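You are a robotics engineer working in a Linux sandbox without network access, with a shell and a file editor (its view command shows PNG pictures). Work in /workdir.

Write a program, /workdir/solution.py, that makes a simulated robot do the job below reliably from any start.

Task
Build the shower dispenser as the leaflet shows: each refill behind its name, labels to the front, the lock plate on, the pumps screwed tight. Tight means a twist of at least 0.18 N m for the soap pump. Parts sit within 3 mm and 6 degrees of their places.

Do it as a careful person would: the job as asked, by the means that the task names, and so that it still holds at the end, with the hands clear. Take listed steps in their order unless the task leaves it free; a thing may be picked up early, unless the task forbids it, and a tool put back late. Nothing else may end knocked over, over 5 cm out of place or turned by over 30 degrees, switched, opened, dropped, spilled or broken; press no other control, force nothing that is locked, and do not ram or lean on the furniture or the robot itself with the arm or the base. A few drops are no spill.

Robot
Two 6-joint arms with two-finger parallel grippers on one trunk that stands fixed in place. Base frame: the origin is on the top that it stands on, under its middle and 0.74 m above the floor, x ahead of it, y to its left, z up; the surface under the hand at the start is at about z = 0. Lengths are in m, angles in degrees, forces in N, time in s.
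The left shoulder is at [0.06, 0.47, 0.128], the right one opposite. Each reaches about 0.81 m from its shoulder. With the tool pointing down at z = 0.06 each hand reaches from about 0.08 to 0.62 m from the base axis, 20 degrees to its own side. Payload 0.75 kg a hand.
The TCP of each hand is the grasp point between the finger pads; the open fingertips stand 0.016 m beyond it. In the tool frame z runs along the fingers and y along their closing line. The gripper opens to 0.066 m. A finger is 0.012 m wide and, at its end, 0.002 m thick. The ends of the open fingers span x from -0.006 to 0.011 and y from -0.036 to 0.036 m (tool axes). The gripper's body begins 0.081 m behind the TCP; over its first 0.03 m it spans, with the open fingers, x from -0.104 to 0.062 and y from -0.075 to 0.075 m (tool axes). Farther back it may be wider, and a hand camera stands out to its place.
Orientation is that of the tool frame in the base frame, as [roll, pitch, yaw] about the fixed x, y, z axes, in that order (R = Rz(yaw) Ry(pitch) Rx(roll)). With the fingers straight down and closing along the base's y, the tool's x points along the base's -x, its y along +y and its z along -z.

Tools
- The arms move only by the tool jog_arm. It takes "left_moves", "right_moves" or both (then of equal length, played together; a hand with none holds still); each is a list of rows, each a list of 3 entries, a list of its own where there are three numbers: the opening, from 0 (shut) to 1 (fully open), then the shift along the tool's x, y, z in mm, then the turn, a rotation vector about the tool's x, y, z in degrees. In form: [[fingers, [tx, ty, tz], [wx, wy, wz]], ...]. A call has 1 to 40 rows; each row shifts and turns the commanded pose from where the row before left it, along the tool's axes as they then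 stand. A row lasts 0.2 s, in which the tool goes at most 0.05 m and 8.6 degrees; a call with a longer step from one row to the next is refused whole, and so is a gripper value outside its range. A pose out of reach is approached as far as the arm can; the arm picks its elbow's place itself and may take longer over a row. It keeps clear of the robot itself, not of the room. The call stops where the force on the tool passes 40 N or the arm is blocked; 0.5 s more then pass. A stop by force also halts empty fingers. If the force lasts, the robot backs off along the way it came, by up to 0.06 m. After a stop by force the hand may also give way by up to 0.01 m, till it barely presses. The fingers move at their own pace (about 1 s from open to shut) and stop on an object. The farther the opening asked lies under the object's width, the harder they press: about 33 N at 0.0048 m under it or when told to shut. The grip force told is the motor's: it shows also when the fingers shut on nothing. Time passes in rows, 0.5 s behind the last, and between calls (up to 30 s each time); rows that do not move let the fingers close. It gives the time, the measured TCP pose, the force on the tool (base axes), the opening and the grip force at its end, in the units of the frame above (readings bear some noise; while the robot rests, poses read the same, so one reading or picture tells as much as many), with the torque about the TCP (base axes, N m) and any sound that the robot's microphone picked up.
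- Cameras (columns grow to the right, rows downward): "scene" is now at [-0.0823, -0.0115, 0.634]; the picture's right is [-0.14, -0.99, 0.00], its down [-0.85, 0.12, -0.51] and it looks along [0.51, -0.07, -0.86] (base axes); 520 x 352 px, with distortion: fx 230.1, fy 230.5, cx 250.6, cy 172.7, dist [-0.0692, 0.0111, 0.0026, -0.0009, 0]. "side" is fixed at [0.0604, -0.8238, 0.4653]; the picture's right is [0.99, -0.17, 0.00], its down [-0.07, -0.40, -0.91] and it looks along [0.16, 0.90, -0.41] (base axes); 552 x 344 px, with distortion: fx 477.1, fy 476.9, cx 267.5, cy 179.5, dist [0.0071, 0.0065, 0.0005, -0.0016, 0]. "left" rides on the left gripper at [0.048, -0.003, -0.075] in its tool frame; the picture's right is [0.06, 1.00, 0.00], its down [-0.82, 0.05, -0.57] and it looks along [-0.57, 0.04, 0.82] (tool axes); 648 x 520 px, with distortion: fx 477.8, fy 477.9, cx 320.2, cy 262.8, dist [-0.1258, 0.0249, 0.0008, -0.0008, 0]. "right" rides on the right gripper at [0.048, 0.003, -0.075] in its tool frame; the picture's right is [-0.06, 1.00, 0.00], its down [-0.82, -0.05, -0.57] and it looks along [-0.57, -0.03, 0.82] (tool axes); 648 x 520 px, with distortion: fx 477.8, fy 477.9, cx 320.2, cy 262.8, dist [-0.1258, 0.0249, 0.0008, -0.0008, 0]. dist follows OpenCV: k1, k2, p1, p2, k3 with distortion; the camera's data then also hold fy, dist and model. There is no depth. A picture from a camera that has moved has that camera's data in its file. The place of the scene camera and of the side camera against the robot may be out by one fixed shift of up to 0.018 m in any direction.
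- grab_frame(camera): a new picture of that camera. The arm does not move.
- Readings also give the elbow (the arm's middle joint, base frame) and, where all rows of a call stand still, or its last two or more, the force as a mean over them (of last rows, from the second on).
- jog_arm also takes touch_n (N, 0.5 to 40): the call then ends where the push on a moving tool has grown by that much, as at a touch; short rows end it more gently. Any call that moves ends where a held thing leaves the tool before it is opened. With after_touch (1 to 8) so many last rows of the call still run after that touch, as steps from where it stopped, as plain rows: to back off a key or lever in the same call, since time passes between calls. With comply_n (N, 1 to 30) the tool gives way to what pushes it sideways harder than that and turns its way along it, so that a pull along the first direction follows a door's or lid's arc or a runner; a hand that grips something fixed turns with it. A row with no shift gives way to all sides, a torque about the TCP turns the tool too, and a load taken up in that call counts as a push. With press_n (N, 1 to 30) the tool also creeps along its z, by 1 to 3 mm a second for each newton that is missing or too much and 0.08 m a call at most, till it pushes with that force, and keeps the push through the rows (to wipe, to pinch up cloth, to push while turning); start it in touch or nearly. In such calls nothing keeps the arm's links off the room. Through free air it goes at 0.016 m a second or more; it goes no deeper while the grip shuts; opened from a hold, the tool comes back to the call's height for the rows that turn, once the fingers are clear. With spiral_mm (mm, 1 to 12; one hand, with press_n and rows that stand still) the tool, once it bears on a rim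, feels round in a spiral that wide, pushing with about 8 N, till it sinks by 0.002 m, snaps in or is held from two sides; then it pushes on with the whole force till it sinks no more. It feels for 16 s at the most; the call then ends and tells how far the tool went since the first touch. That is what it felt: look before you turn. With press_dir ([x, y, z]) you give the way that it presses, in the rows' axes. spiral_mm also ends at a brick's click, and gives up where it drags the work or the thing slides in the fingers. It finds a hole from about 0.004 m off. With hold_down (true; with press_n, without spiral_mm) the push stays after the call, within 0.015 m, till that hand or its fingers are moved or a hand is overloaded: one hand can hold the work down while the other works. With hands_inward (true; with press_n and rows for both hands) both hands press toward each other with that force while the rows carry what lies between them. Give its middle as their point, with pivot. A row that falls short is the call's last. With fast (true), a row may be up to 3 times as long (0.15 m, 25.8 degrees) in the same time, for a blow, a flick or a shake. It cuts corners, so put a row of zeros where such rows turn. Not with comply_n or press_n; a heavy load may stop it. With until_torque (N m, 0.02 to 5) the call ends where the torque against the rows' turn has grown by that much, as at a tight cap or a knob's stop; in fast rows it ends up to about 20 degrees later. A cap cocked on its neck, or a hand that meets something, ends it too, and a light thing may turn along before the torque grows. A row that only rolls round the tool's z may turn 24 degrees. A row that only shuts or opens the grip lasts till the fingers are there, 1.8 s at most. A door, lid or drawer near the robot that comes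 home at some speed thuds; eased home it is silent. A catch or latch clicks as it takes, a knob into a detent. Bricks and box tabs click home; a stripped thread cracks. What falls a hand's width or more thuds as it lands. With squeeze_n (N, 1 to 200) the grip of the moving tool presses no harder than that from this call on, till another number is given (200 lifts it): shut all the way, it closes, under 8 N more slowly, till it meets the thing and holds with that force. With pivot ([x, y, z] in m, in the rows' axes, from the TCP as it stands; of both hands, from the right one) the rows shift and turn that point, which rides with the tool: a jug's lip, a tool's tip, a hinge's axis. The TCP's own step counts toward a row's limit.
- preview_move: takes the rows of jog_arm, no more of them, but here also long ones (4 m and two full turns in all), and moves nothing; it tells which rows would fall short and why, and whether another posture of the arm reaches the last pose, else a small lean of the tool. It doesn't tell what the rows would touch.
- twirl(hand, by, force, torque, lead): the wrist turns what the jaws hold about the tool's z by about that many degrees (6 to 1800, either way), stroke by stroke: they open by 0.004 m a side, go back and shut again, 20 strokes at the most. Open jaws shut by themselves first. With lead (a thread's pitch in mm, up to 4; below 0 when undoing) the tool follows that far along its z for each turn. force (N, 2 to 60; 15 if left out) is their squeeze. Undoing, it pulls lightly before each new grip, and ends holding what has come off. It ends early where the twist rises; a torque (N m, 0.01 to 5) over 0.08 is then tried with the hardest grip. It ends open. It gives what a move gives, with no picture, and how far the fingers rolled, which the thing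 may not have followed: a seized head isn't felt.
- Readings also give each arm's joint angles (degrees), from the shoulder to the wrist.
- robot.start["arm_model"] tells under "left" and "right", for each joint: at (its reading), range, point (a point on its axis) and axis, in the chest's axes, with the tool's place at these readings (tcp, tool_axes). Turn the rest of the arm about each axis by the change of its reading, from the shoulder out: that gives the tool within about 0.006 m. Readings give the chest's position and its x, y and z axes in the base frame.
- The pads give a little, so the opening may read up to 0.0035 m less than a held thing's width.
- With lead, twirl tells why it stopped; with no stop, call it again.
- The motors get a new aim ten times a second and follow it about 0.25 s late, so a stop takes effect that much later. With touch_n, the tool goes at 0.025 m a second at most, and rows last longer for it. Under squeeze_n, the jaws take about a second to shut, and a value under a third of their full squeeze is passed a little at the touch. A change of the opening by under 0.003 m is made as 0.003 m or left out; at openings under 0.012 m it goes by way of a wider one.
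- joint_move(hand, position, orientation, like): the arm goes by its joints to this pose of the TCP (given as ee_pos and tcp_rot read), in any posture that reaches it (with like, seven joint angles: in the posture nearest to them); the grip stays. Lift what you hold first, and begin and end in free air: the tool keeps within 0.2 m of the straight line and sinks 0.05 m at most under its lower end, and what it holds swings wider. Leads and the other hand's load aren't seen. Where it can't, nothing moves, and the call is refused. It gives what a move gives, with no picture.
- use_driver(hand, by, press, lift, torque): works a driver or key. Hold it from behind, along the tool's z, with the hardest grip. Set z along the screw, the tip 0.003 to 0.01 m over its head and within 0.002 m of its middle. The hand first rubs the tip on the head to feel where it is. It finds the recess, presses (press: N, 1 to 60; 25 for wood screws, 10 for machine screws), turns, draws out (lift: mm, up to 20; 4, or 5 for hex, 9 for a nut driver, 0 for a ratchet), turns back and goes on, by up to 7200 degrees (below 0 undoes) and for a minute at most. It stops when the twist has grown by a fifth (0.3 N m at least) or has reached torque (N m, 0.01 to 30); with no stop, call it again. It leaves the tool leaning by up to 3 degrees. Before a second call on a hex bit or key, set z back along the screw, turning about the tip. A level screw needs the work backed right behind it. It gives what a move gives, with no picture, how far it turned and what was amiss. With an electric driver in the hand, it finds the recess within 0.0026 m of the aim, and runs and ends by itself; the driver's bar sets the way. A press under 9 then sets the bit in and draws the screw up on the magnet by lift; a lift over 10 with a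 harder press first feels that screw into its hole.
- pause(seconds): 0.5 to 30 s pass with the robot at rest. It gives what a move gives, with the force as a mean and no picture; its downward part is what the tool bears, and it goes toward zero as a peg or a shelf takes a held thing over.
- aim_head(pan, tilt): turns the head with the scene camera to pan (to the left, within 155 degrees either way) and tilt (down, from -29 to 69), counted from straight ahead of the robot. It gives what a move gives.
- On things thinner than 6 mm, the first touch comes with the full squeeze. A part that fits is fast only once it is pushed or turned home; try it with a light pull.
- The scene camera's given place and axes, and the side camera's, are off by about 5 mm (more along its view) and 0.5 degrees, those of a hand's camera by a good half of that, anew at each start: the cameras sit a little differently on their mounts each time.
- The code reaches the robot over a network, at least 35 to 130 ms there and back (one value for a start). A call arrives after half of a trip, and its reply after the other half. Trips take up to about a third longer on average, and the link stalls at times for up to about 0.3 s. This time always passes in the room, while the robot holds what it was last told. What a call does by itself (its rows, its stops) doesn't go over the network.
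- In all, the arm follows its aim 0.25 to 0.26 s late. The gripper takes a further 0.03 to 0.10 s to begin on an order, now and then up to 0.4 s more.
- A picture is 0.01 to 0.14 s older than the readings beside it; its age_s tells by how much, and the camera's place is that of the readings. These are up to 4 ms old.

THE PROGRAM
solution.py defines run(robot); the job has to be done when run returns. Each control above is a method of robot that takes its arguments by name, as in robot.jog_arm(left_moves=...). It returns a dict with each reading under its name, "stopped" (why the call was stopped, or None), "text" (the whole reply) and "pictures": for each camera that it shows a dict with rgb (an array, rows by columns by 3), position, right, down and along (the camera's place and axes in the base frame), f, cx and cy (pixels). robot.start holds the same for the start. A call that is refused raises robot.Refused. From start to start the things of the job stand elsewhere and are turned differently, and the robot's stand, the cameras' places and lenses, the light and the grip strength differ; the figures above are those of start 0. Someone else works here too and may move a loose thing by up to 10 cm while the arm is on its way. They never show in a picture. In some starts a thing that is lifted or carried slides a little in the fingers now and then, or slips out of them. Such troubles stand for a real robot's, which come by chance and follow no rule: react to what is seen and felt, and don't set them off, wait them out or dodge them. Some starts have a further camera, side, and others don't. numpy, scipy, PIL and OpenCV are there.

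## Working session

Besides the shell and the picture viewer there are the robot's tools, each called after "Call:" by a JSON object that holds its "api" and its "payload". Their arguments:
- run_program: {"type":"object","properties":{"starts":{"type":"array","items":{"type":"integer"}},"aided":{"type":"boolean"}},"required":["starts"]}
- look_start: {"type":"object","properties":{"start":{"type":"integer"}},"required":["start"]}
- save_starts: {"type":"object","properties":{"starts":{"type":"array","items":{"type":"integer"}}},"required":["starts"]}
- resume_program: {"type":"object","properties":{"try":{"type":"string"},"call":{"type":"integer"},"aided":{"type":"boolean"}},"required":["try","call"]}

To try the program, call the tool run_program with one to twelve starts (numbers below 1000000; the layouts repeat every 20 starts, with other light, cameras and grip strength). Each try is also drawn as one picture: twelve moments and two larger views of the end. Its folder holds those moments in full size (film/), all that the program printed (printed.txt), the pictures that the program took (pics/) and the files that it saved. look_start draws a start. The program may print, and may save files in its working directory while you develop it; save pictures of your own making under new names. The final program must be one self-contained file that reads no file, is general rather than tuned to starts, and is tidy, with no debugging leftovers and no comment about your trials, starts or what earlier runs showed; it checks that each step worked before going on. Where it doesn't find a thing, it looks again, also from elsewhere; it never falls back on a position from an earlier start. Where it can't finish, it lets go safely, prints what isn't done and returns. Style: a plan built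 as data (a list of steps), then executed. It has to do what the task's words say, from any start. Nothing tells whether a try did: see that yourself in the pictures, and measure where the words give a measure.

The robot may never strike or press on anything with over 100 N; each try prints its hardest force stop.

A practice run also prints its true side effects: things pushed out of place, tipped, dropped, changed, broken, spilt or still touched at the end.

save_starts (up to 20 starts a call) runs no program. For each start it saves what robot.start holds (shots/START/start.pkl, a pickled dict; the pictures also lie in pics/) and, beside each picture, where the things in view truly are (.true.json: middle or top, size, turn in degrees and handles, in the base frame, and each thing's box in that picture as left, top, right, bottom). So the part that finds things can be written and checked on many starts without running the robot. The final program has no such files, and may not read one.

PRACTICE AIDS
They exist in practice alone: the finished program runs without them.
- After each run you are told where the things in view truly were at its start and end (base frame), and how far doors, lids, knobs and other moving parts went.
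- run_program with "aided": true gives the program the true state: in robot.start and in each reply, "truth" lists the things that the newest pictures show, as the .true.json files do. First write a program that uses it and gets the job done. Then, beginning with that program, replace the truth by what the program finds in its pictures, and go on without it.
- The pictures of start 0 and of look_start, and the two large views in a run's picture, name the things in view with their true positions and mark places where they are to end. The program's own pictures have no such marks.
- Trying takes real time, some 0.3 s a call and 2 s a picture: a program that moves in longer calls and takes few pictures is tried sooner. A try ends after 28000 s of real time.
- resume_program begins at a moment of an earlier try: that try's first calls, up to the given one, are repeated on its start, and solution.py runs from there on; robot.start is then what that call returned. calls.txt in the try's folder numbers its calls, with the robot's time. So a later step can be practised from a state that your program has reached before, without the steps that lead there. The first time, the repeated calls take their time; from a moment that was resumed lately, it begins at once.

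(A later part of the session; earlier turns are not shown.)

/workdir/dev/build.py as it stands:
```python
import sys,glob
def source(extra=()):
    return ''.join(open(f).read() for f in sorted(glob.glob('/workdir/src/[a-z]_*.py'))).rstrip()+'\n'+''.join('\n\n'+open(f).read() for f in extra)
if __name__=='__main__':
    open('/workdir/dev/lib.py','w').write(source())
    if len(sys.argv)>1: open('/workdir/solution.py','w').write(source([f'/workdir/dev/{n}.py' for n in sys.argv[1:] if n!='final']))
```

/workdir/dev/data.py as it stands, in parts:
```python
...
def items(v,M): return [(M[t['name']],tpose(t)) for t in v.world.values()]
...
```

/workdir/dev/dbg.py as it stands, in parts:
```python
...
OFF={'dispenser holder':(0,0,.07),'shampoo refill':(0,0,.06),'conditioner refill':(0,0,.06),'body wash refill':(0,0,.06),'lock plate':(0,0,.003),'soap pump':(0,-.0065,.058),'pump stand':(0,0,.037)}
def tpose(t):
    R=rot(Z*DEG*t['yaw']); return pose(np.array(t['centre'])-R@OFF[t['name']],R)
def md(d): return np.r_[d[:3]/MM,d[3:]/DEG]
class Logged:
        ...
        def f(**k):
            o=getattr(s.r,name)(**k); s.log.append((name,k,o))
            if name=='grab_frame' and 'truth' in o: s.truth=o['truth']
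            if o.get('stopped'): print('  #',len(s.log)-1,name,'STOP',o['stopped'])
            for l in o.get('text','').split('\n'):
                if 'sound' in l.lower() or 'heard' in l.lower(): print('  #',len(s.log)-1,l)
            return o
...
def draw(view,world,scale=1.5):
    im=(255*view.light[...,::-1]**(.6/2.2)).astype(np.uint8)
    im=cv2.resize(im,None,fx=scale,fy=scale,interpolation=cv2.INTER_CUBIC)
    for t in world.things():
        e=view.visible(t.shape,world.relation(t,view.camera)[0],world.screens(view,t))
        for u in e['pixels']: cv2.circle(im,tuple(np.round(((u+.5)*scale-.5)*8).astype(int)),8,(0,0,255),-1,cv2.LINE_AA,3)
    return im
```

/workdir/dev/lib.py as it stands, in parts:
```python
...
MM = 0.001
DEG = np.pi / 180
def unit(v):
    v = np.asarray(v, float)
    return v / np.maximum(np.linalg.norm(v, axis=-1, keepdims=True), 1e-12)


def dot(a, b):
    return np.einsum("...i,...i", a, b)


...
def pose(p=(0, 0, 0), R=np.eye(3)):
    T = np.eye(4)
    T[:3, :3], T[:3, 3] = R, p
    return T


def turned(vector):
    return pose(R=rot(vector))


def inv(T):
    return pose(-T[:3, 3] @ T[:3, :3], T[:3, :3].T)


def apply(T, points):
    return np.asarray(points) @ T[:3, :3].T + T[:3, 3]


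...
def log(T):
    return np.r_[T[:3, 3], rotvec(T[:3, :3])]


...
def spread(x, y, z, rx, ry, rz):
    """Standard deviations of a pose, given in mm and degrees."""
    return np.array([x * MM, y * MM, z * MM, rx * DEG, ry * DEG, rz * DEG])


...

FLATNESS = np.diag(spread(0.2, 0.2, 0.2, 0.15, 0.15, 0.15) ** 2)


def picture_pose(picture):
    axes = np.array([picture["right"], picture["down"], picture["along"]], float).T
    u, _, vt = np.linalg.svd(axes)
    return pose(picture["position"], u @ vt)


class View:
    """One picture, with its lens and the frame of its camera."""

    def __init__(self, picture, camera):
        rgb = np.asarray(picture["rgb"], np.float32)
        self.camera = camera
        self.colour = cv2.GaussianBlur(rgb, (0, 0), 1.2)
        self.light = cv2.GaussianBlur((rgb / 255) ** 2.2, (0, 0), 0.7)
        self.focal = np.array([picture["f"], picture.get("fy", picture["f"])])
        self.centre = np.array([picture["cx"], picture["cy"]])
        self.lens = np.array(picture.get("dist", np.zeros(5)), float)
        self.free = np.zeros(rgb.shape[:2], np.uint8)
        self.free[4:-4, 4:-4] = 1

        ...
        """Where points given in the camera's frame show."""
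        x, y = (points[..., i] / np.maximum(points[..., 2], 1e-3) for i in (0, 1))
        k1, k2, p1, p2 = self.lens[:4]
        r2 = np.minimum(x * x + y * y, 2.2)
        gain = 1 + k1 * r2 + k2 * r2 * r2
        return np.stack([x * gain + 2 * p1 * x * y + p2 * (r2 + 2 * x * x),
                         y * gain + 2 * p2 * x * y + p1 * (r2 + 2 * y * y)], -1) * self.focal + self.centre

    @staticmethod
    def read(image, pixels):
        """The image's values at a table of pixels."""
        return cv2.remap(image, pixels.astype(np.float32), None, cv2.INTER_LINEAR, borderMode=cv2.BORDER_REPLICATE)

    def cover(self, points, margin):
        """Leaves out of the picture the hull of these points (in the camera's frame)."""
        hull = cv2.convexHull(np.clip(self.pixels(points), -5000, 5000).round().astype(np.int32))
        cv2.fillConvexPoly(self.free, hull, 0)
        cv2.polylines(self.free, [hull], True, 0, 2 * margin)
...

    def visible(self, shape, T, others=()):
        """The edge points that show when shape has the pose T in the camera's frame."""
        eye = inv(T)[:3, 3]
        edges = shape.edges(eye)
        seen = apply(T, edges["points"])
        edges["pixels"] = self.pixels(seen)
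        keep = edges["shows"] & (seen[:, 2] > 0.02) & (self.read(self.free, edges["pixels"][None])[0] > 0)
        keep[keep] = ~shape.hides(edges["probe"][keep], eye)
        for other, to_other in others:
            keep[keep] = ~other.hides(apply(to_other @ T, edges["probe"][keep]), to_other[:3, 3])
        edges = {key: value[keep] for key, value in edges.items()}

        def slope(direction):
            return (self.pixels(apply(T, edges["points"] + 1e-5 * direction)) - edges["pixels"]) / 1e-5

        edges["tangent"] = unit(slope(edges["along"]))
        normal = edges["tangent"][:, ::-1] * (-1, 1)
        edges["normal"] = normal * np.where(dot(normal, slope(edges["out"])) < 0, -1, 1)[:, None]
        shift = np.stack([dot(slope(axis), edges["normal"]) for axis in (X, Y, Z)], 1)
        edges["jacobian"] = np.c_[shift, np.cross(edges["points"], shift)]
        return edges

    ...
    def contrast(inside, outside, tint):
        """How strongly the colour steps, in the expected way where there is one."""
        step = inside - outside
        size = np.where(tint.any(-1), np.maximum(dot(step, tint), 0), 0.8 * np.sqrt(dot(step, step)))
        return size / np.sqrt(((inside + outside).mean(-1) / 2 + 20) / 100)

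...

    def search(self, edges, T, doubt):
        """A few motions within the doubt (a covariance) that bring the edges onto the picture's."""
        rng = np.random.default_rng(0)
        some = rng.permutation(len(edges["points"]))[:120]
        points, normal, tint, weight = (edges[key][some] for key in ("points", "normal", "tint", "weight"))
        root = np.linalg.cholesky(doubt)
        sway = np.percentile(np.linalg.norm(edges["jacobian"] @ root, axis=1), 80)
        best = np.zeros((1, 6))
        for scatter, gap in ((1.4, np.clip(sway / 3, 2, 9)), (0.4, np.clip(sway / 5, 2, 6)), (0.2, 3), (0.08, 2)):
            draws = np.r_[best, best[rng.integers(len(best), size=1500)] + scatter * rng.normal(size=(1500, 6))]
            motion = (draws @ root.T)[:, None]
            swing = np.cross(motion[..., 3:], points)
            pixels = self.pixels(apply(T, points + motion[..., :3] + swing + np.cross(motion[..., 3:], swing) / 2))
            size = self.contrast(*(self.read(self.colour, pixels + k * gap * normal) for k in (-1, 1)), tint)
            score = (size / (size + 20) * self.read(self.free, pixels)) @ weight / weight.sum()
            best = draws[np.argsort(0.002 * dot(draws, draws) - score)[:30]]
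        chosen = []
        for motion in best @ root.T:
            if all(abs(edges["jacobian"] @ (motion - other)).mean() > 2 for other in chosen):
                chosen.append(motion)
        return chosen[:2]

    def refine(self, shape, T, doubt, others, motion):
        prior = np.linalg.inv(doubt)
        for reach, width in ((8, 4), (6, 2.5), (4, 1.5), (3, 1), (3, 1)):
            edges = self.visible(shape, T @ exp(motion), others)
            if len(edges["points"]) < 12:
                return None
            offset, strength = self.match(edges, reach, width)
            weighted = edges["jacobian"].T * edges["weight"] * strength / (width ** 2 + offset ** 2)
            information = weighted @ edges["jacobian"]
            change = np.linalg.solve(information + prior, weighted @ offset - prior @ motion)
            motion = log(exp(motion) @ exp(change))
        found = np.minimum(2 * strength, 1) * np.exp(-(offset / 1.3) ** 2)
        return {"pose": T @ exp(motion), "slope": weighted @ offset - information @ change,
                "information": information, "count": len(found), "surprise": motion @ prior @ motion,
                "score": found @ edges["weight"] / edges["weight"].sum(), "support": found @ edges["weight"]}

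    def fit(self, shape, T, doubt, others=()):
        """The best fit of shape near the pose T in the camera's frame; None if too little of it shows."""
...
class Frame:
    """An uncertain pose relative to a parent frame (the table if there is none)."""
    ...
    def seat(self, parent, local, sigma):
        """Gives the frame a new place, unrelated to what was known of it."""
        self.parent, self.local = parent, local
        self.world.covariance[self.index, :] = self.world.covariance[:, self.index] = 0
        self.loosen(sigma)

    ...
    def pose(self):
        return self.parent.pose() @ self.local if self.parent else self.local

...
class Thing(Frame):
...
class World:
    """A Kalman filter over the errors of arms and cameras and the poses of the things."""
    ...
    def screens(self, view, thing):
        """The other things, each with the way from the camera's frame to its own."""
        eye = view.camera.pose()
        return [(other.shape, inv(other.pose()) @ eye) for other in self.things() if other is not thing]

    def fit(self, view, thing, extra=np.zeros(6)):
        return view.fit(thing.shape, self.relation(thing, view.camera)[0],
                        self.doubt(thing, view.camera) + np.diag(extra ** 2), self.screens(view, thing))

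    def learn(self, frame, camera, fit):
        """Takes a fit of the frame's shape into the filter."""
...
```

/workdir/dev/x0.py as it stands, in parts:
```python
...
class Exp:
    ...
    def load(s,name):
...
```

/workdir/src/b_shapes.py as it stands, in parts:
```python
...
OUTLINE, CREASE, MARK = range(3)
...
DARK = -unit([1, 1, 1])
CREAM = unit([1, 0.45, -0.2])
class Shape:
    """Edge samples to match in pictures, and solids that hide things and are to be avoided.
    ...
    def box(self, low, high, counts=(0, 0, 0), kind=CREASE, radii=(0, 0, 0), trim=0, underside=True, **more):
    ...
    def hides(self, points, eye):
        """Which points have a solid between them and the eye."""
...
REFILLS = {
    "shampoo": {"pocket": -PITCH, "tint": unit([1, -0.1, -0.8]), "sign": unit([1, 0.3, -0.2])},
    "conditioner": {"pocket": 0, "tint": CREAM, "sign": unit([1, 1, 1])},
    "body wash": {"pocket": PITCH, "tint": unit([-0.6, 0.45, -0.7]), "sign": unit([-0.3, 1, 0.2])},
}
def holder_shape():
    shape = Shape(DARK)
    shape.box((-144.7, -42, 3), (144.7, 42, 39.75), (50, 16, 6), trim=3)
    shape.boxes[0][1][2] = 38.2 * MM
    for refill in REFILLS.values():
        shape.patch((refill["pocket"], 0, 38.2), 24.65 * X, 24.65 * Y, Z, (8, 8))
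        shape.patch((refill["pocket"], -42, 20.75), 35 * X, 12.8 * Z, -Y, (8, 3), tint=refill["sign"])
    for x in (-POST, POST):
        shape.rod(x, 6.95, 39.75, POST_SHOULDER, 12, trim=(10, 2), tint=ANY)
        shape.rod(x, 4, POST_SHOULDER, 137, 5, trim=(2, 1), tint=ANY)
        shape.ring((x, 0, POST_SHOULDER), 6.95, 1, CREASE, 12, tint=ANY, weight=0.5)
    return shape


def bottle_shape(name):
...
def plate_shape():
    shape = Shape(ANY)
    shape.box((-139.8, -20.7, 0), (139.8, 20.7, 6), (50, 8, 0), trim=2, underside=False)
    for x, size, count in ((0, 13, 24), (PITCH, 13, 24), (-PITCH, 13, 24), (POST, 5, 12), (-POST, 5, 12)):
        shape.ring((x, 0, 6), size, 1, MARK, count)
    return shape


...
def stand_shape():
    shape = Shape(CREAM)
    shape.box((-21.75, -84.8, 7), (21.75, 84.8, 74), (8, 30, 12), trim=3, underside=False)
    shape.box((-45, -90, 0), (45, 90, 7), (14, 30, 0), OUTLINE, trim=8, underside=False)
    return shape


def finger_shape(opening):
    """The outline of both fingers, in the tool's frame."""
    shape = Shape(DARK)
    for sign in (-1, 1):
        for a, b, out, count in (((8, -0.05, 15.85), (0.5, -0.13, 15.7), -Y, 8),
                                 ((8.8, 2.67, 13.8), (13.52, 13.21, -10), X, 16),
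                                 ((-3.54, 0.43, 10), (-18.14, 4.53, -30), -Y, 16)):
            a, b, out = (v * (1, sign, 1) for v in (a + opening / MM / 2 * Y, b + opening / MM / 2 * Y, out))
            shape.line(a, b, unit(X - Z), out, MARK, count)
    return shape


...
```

View /workdir/tmp/a.png

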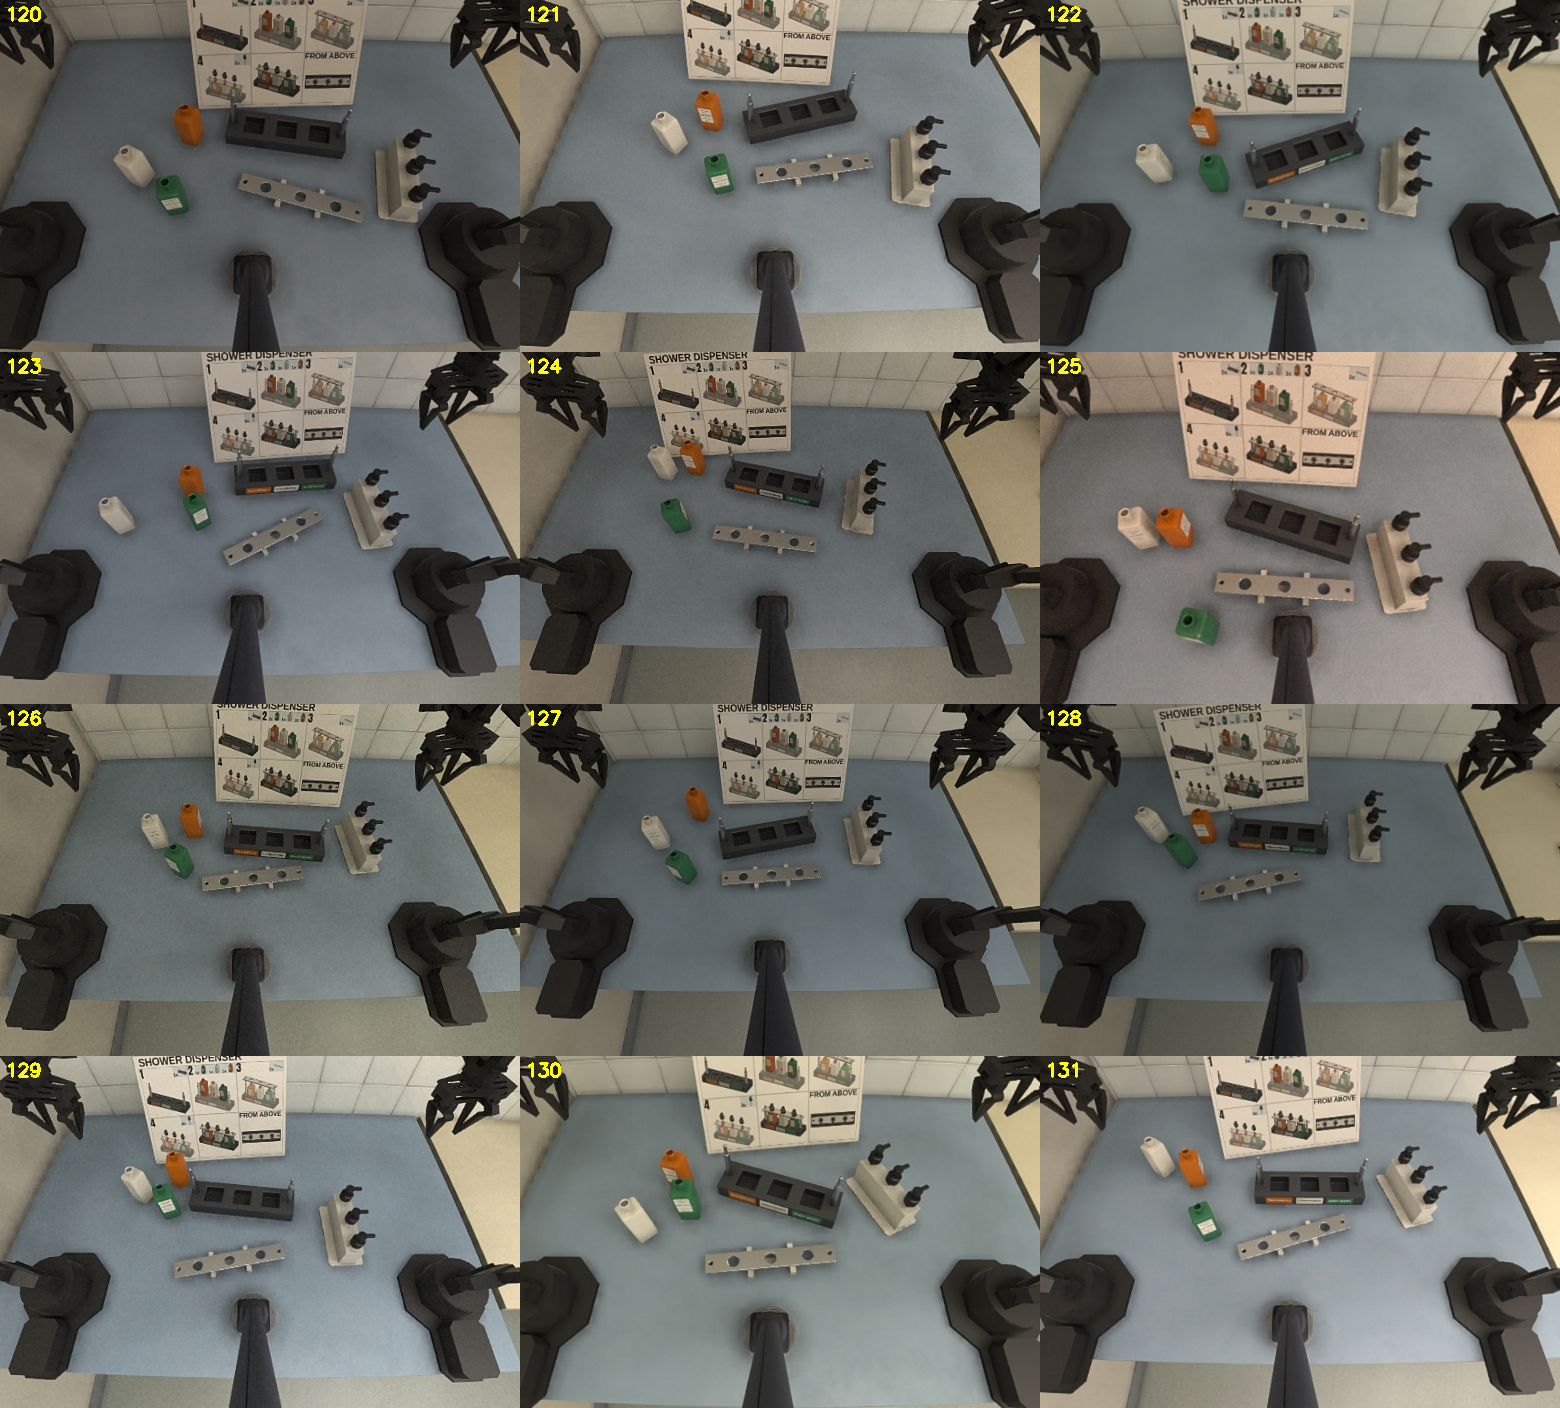

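```bash
cd /workdir && python dev/build.py && cat > dev/f5.py <<'E'
import sys,glob; sys.path.insert(0,'/workdir/dev')
from lib import *
exec(open('/workdir/dev/dbg.py').read())
for d in sorted(glob.glob('/workdir/runs/01[67]_start*')):
    L=pickle.load(open(d+'/log.pkl','rb'))
    tr=[o for n,k,o in L if n=='grab_frame' and k['camera']=='scene'][2]['truth']
    S=tpose([t for t in tr if t['name']=='pump stand'][0])
    lf=[t for t in tr if t['name']=='leaflet'][0]
    print(d[-3:],[ (np.round(md(log(inv(S)@tpose(t)))[[0,1,2,5]]).tolist(),t['tilt']) for t in tr if t['name']=='soap pump'],lf['centre'],lf['yaw'],lf['size'],lf['tilt'])
print(sorted({t['name'] for t in tr}))
E
python dev/f5.py; python - <<'E'
import cv2,glob,numpy as np
d='/workdir/runs/017_start135/pics/'
fs=sorted(glob.glob(d+'*_right.png'))[1:]; print(fs)
ims=[cv2.imread(f)[::-1,::-1] for f in fs[:2]]
s=cv2.imread(sorted(glob.glob(d+'*_scene.png'))[3]); s=cv2.resize(s[40:300,200:520],(640,520),interpolation=cv2.INTER_CUBIC)
cv2.imwrite('/workdir/tmp/a.png',np.hstack(ims+[s]))
E
```

```text
120 [([2.0, -65.0, 12.0, 90.0], 2), ([2.0, -1.0, 12.0, 90.0], 2), ([1.0, 66.0, 12.0, 90.0], 2)] [0.539, -0.061, 0.133] -87.0 [0.42, 0.193, 0.265] 0
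['/workdir/runs/017_start135/pics/020_right.png', '/workdir/runs/017_start135/pics/023_right.png', '/workdir/runs/017_start135/pics/025_right.png', '/workdir/runs/017_start135/pics/028_right.png']Traceback (most recent call last):
  File "/workdir/dev/f5.py", line 8, in <module>
    lf=[t for t in tr if t['name']=='leaflet'][0]
       ~~~~~~~~~~~~~~~~~~~~~~~~~~~~~~~~~~~~~~~^^^
IndexError: list index out of range
```

View /workdir/tmp/a.png

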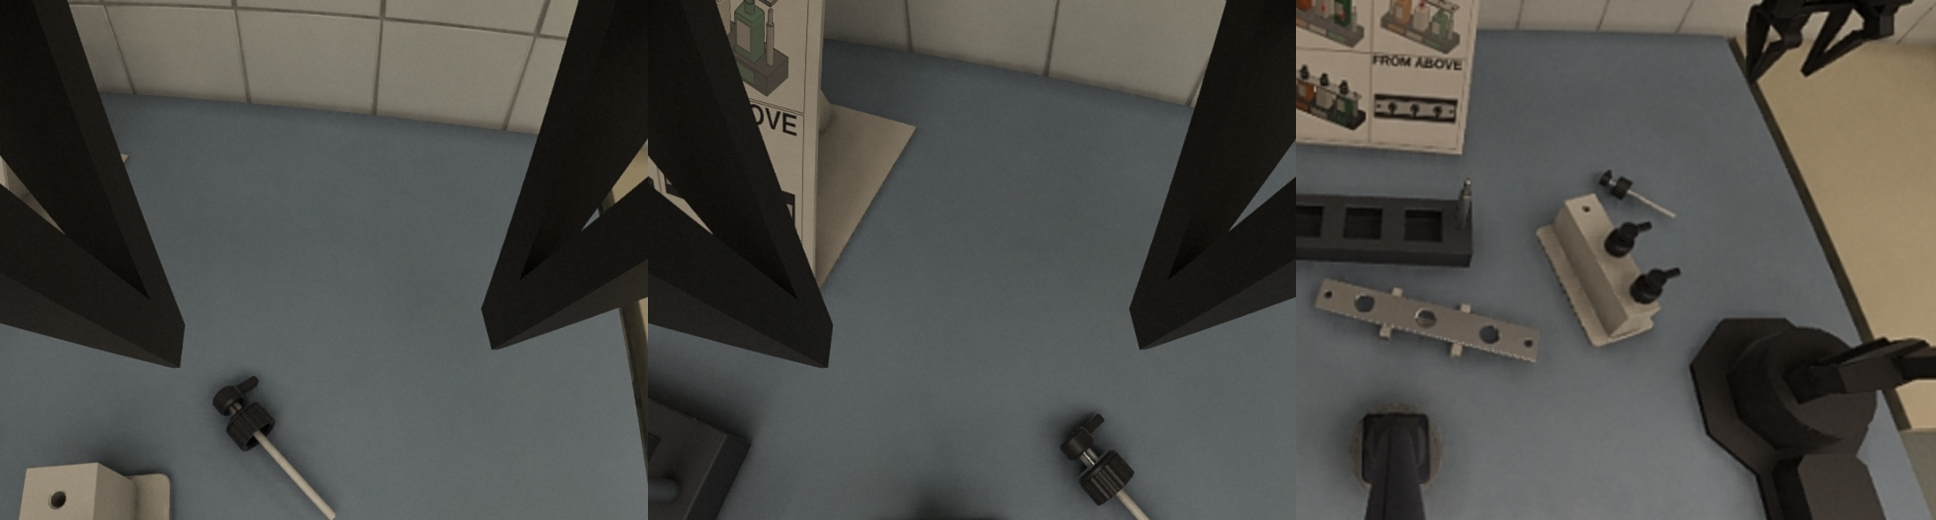

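```bash
cd /workdir && cat > dev/f5.py <<'E'
import sys,glob; sys.path.insert(0,'/workdir/dev')
from lib import *
exec(open('/workdir/dev/dbg.py').read())
for d in sorted(glob.glob('/workdir/runs/01[67]_start*')):
    L=pickle.load(open(d+'/log.pkl','rb'))
    tr=[o for n,k,o in L if n=='grab_frame' and k['camera']=='scene'][2]['truth']
    S=tpose([t for t in tr if t['name']=='pump stand'][0])
    lf=[t for n,k,o in L for t in o.get('truth',[]) if t['name']=='leaflet'][0]
    print(d[-3:],[ (*np.round(md(log(inv(S)@tpose(t)))[[0,1,2,5]]).astype(int).tolist(),t['tilt']) for t in tr if t['name']=='soap pump'],lf['centre'],lf['yaw'],lf['size'][1:])
print(sorted({t['name'] for t in tr}))
print([t for t in tr if t['name']=='plate rest'])
E
python dev/f5.py
```

```text
120 [(2, -65, 12, 90, 2), (2, -1, 12, 90, 2), (1, 66, 12, 90, 2)] [0.539, -0.061, 0.133] -87.0 [0.193, 0.265]
121 [(2, -66, 12, 90, 2), (2, -1, 12, 90, 2), (1, 65, 12, 90, 2)] [0.638, 0.036, 0.133] -95.0 [0.193, 0.265]
122 [(2, -66, 12, 91, 2), (2, -1, 12, 90, 2), (1, 65, 12, 90, 2)] [0.532, 0.057, 0.133] -89.0 [0.193, 0.265]
123 [(2, -65, 12, 90, 2), (2, -1, 12, 90, 2), (2, 64, 12, 90, 2)] [0.573, -0.097, 0.133] -84.0 [0.193, 0.265]
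124 [(1, -65, 12, 90, 2), (1, 0, 12, 90, 2), (1, 66, 12, 90, 2)] [0.613, 0.157, 0.133] -86.0 [0.193, 0.265]
125 [(2, -64, 12, 90, 2), (1, -1, 12, 90, 2), (1, 66, 12, 90, 2)] [0.467, 0.048, 0.133] -93.0 [0.193, 0.265]
126 [(2, -65, 12, 90, 2), (1, -1, 12, 90, 2), (1, 66, 12, 90, 2)] [0.622, -0.108, 0.133] -94.0 [0.193, 0.265]
127 [(2, -65, 12, 90, 2), (2, -1, 12, 90, 2), (3, 66, 12, 90, 2)] [0.625, -0.045, 0.133] -88.0 [0.193, 0.265]
128 [(2, -65, 12, 90, 2), (2, -1, 12, 90, 2), (2, 66, 12, 90, 2)] [0.599, 0.159, 0.133] -80.0 [0.193, 0.265]
129 [(1, -64, 12, 90, 2), (1, 0, 12, 90, 2), (2, 66, 12, 90, 2)] [0.59, 0.115, 0.133] -85.0 [0.193, 0.265]
130 [(2, -65, 12, 90, 2), (2, -1, 12, 90, 2), (2, 65, 12, 90, 2)] [0.591, -0.025, 0.133] -83.0 [0.193, 0.265]
131 [(2, -65, 12, 90, 2), (2, 0, 12, 90, 2), (2, 65, 12, 90, 2)] [0.61, 0.01, 0.133] -79.0 [0.193, 0.265]
132 [(2, -65, 12, 90, 2), (2, -1, 12, 90, 2), (1, 66, 12, 90, 2)] [0.646, -0.022, 0.133] -87.0 [0.193, 0.265]
133 [(1, -65, 12, 90, 2), (2, -1, 12, 90, 2), (1, 65, 12, 90, 2)] [0.612, 0.061, 0.133] -89.0 [0.193, 0.265]
134 [(2, -65, 12, 90, 2), (2, 0, 12, 90, 2), (1, 66, 12, 90, 2)] [0.618, -0.073, 0.133] -101.0 [0.193, 0.265]
135 [(2, -65, 12, 90, 2), (2, 0, 12, 90, 2), (128, 92, -45, -143, 90)] [0.551, 0.099, 0.133] -96.0 [0.193, 0.265]
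136 [(1, -65, 12, 90, 2), (1, -1, 12, 90, 2), (2, 65, 12, 90, 2)] [0.578, -0.009, 0.133] -87.0 [0.193, 0.265]
137 [(2, -65, 12, 90, 2), (2, 0, 12, 90, 2), (2, 66, 12, 90, 2)] [0.544, -0.192, 0.133] -82.0 [0.193, 0.265]
138 [(1, -65, 12, 90, 2), (1, -2, 12, 90, 2), (2, 65, 12, 90, 2)] [0.569, 0.042, 0.133] -93.0 [0.193, 0.265]
139 [(2, -66, 12, 90, 2), (2, 0, 12, 90, 2), (2, 66, 12, 90, 2)] [0.608, 0.002, 0.133] -91.0 [0.193, 0.265]
['body wash refill', 'conditioner refill', 'dispenser holder', 'lock plate', 'pump stand', 'shampoo refill', 'soap pump']
[]
```

```bash
cd /workdir && python - <<'E'
import re
p='src/c_vision.py'; s=open(p).read()
old=s[s.index('    def visible(self'):s.index('    @staticmethod\n    def contrast')]
new='''    def cover_balls(self, balls):
        """Leaves out of the picture these balls (in the base frame)."""
        centres = apply(inv(self.camera.pose()), balls[:, :3])
        for centre, pixel, radius in zip(centres, self.pixels(centres), balls[:, 3]):
            if centre[2] > 0.05:
                size = self.focal[0] * (radius + 0.012) / centre[2]
                cv2.circle(self.free, np.clip(pixel, -5000, 5000).astype(int).tolist(), int(size), 0, -1)

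    def shows(self, points, others):
        """Which points (in the camera's frame) are in the picture, with none of the others before them."""
        keep = (points[:, 2] > 0.02) & (self.read(self.free, self.pixels(points)[None])[0] > 0)
        for other, to_other in others:
            keep[keep] = ~other.hides(apply(to_other, points[keep]), to_other[:3, 3])
        return keep

    def outline(self, shape, T, others=None):
        """The edge points that show when shape has the pose T in the camera's frame.

        Without others, only the shape itself hides any, and the picture has no bounds.
        """
        eye = inv(T)[:3, 3]
        edges = shape.edges(eye)
        keep = edges["shows"]
        if others is not None:
            keep &= self.shows(apply(T, edges["probe"]), others)
        keep[keep] = ~shape.hides(edges["probe"][keep], eye)
        edges = {key: value[keep] for key, value in edges.items()}
        edges["pixels"] = self.pixels(apply(T, edges["points"]))

        def slope(direction):
            return (self.pixels(apply(T, edges["points"] + 1e-5 * direction)) - edges["pixels"]) / 1e-5

        edges["tangent"] = unit(slope(edges["along"]))
        normal = edges["tangent"][:, ::-1] * (-1, 1)
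        edges["normal"] = normal * np.where(dot(normal, slope(edges["out"])) < 0, -1, 1)[:, None]
        shift = np.stack([dot(slope(axis), edges["normal"]) for axis in (X, Y, Z)], 1)
        edges["jacobian"] = np.c_[shift, np.cross(edges["points"], shift)]
        return edges

'''
s=s.replace(old,new)
old=s[s.index('    def search(self'):s.index('        chosen = []')]
new='''    def agreement(self, edges, points, gap):
        """For each row of places (in the camera's frame) for the edge points, how well the picture agrees."""
        pixels = self.pixels(points.astype(np.float32))
        sides = (self.read(self.colour, pixels + k * gap * edges["normal"]) for k in (-1, 1))
        size = self.contrast(*sides, edges["tint"].astype(np.float32))
        return (size / (size + 20) * self.read(self.free, pixels)) @ edges["weight"] / edges["weight"].sum()

    def search(self, edges, T, doubt):
        """A few motions within the doubt (a covariance) that bring the edges onto the picture's."""
        rng = np.random.default_rng(0)
        some = thinned(edges, 120)
        root = np.linalg.cholesky(doubt)
        sway = np.percentile(np.linalg.norm(edges["jacobian"] @ root, axis=1), 80)
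        best = np.zeros((1, 6))
        for scatter, gap in ((1.4, np.clip(sway / 3, 2, 14)), (0.4, np.clip(sway / 6, 2, 7)), (0.15, 3), (0.06, 2)):
            draws = np.r_[best, best[rng.integers(len(best), size=1500)] + scatter * rng.normal(size=(1500, 6))]
            motion = (draws @ root.T)[:, None]
            swing = np.cross(motion[..., 3:], some["points"])
            points = some["points"] + motion[..., :3] + swing + np.cross(motion[..., 3:], swing) / 2
            best = draws[np.argsort(0.002 * dot(draws, draws) - self.agreement(some, apply(T, points), gap))[:30]]
'''
s=s.replace(old,new)
s=s.replace('self.visible(','self.outline(')
s=s.replace('''class View:''','''def thinned(edges, count):
    some = np.unique(np.linspace(0, len(edges["points"]) - 1, count).astype(int))
    return {key: value[some] for key, value in edges.items()}


class View:''')
s=s.replace('''self.focal = np.array([picture["f"], picture.get("fy", picture["f"])])
        self.centre = np.array([picture["cx"], picture["cy"]])
        self.lens = np.array(picture.get("dist", np.zeros(5)), float)''','''self.focal = np.float32([picture["f"], picture.get("fy", picture["f"])])
        self.centre = np.float32([picture["cx"], picture["cy"]])
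        self.lens = np.float32(picture.get("dist", np.zeros(5)))''')
s=s.rstrip()+'''

    def scan(self, shape, rest, yaws, step, count=8):
        """The places on the table, a grid step apart, at which shape in its resting pose agrees best."""
        to_camera = inv(self.camera.pose())
        ticks = np.arange(-TILE / 2, TILE / 2, step) + step / 2
        shifts = np.array(list(itertools.product(ticks, ticks, [0])))
        found = []
        for x, y in TILES:
            spots = apply(to_camera, shifts + (x, y, rest[2, 3]))
            if not self.shows(spots, ()).any():
                continue
            gap = np.clip(step * self.focal[0] / spots[:, 2].mean(), 2, 14)
            for yaw in yaws:
                T = pose((x, y, 0)) @ turned(Z * yaw) @ rest
                edges = self.outline(shape, to_camera @ T)
                if len(edges["points"]) >= 20:
                    edges = thinned(edges, 48)
                    points = apply(to_camera @ T, edges["points"]) + (shifts @ to_camera[:3, :3].T)[:, None]
                    scores = self.agreement(edges, points, gap)
                    found += [(scores[i], pose(shifts[i]) @ T) for i in np.argsort(-scores)[:2]]
        chosen = []
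        for _, T in sorted(found, key=lambda entry: -entry[0])[:300]:
            if all(np.linalg.norm(log(inv(other) @ T) * (1, 1, 1, 0.06, 0.06, 0.06)) > 0.02 for other in chosen):
                chosen.append(T)
        return chosen[:count]

    def patch(self, T, centre, half, others):
        """The light from an upright rectangle that faces -y in the frame T; None unless most of it shows."""
        xs, zs = (MM * np.arange(-size, size + 0.1, 0.5) for size in half)
        points = apply(T, np.stack(np.broadcast_arrays(xs, 0, zs[:, None]), -1) + MM * np.array(centre))
        facing = dot(T[:3, 1], unit(points.mean((0, 1))))
        if facing < 0.3 or self.shows(points[::4, ::4].reshape(-1, 3) - 0.002 * T[:3, 1], others).mean() < 0.97:
            return None
        return self.read(self.light, self.pixels(points))


'''
s=s.replace('''0.15, 0.15, 0.15) ** 2)
''','''0.15, 0.15, 0.15) ** 2)
TILE = 0.14
TILES = list(itertools.product(np.arange(-0.06, 0.66, TILE), np.arange(-0.49, 0.5, TILE)))
''',1)
open(p,'w').write(s)

p='src/b_shapes.py'; s=open(p).read()
s=s.replace('''def finger_shape(opening):''','''def leaflet_shape():
    shape = Shape(CREAM)
    shape.box((-210, 0, 0), (210, 3, 324), (40, 0, 30), OUTLINE, trim=5)
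    return shape


def finger_shape(opening):''')
s=s.replace("20.75), 35 * X, 12.8 * Z, -Y, (8, 3), tint=refill[\"sign\"])","20.75), 35 * X, 12.8 * Z, -Y, (8, 3), tint=-DARK, weight=0.5)")
s=s.replace(''', "sign": unit([1, 0.3, -0.2])}''',''', "hue": (0.8, 0.17)}''').replace(''', "sign": unit([1, 1, 1])}''',''', "hue": (0.37, 0.33)}''').replace(''', "sign": unit([-0.3, 1, 0.2])}''',''', "hue": (0.12, 0.68)}''')
open(p,'w').write(s)
E
python dev/build.py
cat > dev/t5.py <<'E'
import sys,glob; sys.path.insert(0,'/workdir/dev')
from lib import *
exec(open('/workdir/dev/dbg.py').read())
LY=turned(X*np.pi/2)
R={'leaflet':(leaflet_shape(),turned(-X*36*DEG),np.arange(-130,-49,5),.012),'dispenser holder':(holder_shape(),np.eye(4),np.arange(0,180,6),.01),'pump stand':(stand_shape(),np.eye(4),np.arange(0,180,9),.01),'lock plate':(plate_shape(),pose(Z*.016),np.arange(0,180,5),.008)}
for n in REFILLS: R[n+' refill']=(bottle_shape(n),np.eye(4),np.arange(0,90,18),.008)
for d in sorted(glob.glob('/workdir/runs/01[67]_start*'))[int(sys.argv[1]):int(sys.argv[2])]:
    L=pickle.load(open(d+'/log.pkl','rb'))
    o=[o for n,k,o in L if n=='grab_frame' and k['camera']=='scene'][2]; pic=o['pictures']['scene']
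    w=World(); cam=Frame(w,None,picture_pose(pic),spread(11,11,12,.5,.5,.5)); v=View(pic,cam); out=[]
    for n,(sh,rest,yaws,step) in R.items():
        t0=time.time(); th=Thing(w,n,n,sh); C=v.scan(sh,rest,yaws*DEG,step); t1=time.time()
        F=[v.fit(sh,inv(cam.pose())@T,np.diag(spread(6,6,6,1.5,1.5,5)**2),w.screens(v,th)) for T in C]
        tr=[t for _,_,o in L for t in o.get('truth',[]) if t['name']==n][0]
        def err(f): return np.linalg.norm((apply(cam.pose()@f['pose'],OFF.get(n,(0,0,.162)))-tr['centre'])[:2])
        g=[(f['score'],i) for i,f in enumerate(F) if f and err(f)<.035]; b=[f['score'] for f in F if f and err(f)>=.035]
        out.append('%s %.2f@%d/%.2f'%(n[:6],*max(g,default=(0,9)),max(b,default=0))+(' %.1f+%.1fs'%(t1-t0,time.time()-t1) if d[-1]=='0' else ''))
        if g:
            i=max(g)[1]; th.seat(None,C[i],spread(50,50,.2,.1,.1,30) if n!='leaflet' else spread(50,50,50,30,30,30)); th.located=True; w.learn(th,cam,F[i])
    print(d[-3:],' | '.join(out),flush=True); cv2.imwrite('/workdir/tmp/d%s.png'%d[-3:],draw(v,w,1.5))
E
sed -i 's/view.visible(/view.outline(/' dev/dbg.py; (python dev/t5.py 0 10 > tmp/o1 2>&1 & python dev/t5.py 10 20 > tmp/o2 2>&1; wait; cat tmp/o1 tmp/o2)
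```

```text
120 leafle 0.94@1/0.31 1.4+0.9s | dispen 0.89@1/0.29 2.9+1.0s | pump s 0.00@9/0.95 1.7+0.2s | lock p 0.00@9/0.49 3.3+0.2s | shampo 0.89@0/0.88 0.8+0.9s | condit 0.90@3/0.83 0.9+0.8s | body w 0.86@2/0.37 0.9+0.9s
121 leafle 0.82@7/0.44 | dispen 0.91@0/0.57 | pump s 0.00@9/0.68 | lock p 0.00@9/0.69 | shampo 0.87@0/0.52 | condit 0.85@0/0.83 | body w 0.89@4/0.30
122 leafle 0.92@1/0.54 | dispen 0.81@5/0.47 | pump s 0.00@9/1.00 | lock p 0.00@9/0.40 | shampo 0.88@1/0.88 | condit 0.90@1/0.68 | body w 0.87@0/0.37
123 leafle 0.94@0/0.51 | dispen 0.85@5/0.32 | pump s 0.33@6/0.91 | lock p 0.00@9/0.54 | shampo 0.77@1/0.88 | condit 0.90@2/0.98 | body w 0.91@0/0.46
124 leafle 0.27@4/0.57 | dispen 0.84@2/0.43 | pump s 0.00@9/0.73 | lock p 0.00@9/0.72 | shampo 0.87@0/0.00 | condit 0.87@1/0.66 | body w 0.75@2/0.48
125 leafle 0.98@2/0.59 | dispen 0.89@0/0.40 | pump s 0.42@3/0.94 | lock p 0.91@2/0.45 | shampo 0.88@0/0.79 | condit 0.85@3/0.80 | body w 0.81@1/0.53
126 leafle 0.95@0/0.53 | dispen 0.83@0/0.57 | pump s 0.00@9/0.93 | lock p 0.00@9/0.45 | shampo 0.78@1/0.88 | condit 0.89@5/0.75 | body w 0.75@1/0.47
127 leafle 0.95@1/0.56 | dispen 0.89@0/0.63 | pump s 0.00@9/1.00 | lock p 0.00@9/0.48 | shampo 0.94@0/0.90 | condit 0.91@1/0.68 | body w 0.77@1/0.78
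128 leafle 0.29@5/0.64 | dispen 0.82@0/0.76 | pump s 0.00@9/0.85 | lock p 0.00@9/0.63 | shampo 0.82@0/0.83 | condit 0.88@6/0.60 | body w 0.87@3/0.45
129 leafle 0.90@2/0.76 | dispen 0.89@2/0.57 | pump s 0.00@9/1.00 | lock p 0.00@9/0.45 | shampo 0.84@6/0.00 | condit 0.87@2/0.81 | body w 0.86@3/0.71
130 leafle 0.91@0/0.45 1.4+0.8s | dispen 0.87@6/0.45 2.9+0.9s | pump s 0.73@4/0.98 1.6+0.3s | lock p 0.83@6/0.43 3.3+0.2s | shampo 0.67@0/0.89 0.9+0.9s | condit 0.90@1/0.61 0.9+0.7s | body w 0.82@1/0.50 0.8+0.8s
131 leafle 0.89@0/0.77 | dispen 0.83@0/0.50 | pump s 0.00@9/0.92 | lock p 0.00@9/0.40 | shampo 0.82@0/0.89 | condit 0.88@3/0.86 | body w 0.90@3/0.35
132 leafle 0.97@0/0.25 | dispen 0.84@0/0.68 | pump s 0.00@9/1.00 | lock p 0.00@9/0.42 | shampo 0.79@4/0.87 | condit 0.89@3/0.79 | body w 0.83@0/0.31
133 leafle 0.89@1/0.37 | dispen 0.91@4/0.56 | pump s 0.00@9/1.00 | lock p 0.00@9/0.51 | shampo 0.67@0/0.91 | condit 0.92@0/0.59 | body w 0.87@2/0.41
134 leafle 0.90@7/0.51 | dispen 0.81@5/0.54 | pump s 0.71@4/1.00 | lock p 0.00@9/0.46 | shampo 0.77@1/0.90 | condit 0.91@3/0.65 | body w 0.86@2/0.29
135 leafle 0.94@1/0.57 | dispen 0.88@0/0.45 | pump s 0.76@4/1.00 | lock p 0.84@4/0.33 | shampo 0.85@2/0.68 | condit 0.90@7/0.68 | body w 0.87@0/0.54
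136 leafle 0.93@1/0.68 | dispen 0.90@6/0.56 | pump s 0.00@9/0.98 | lock p 0.00@9/0.42 | shampo 0.70@0/0.87 | condit 0.89@0/0.71 | body w 0.89@2/0.36
137 leafle 0.71@5/0.67 | dispen 0.90@0/0.41 | pump s 0.00@9/0.81 | lock p 0.00@9/0.53 | shampo 0.86@1/0.86 | condit 0.87@1/0.61 | body w 0.91@2/0.42
138 leafle 0.95@0/0.48 | dispen 0.79@1/0.29 | pump s 0.37@4/1.00 | lock p 0.00@9/0.38 | shampo 0.83@4/0.84 | condit 0.85@5/0.74 | body w 0.78@0/0.35
139 leafle 0.96@0/0.66 | dispen 0.89@5/0.46 | pump s 0.00@9/0.97 | lock p 0.00@9/0.46 | shampo 0.90@1/0.87 | condit 0.76@0/0.79 | body w 0.84@0/0.48
```

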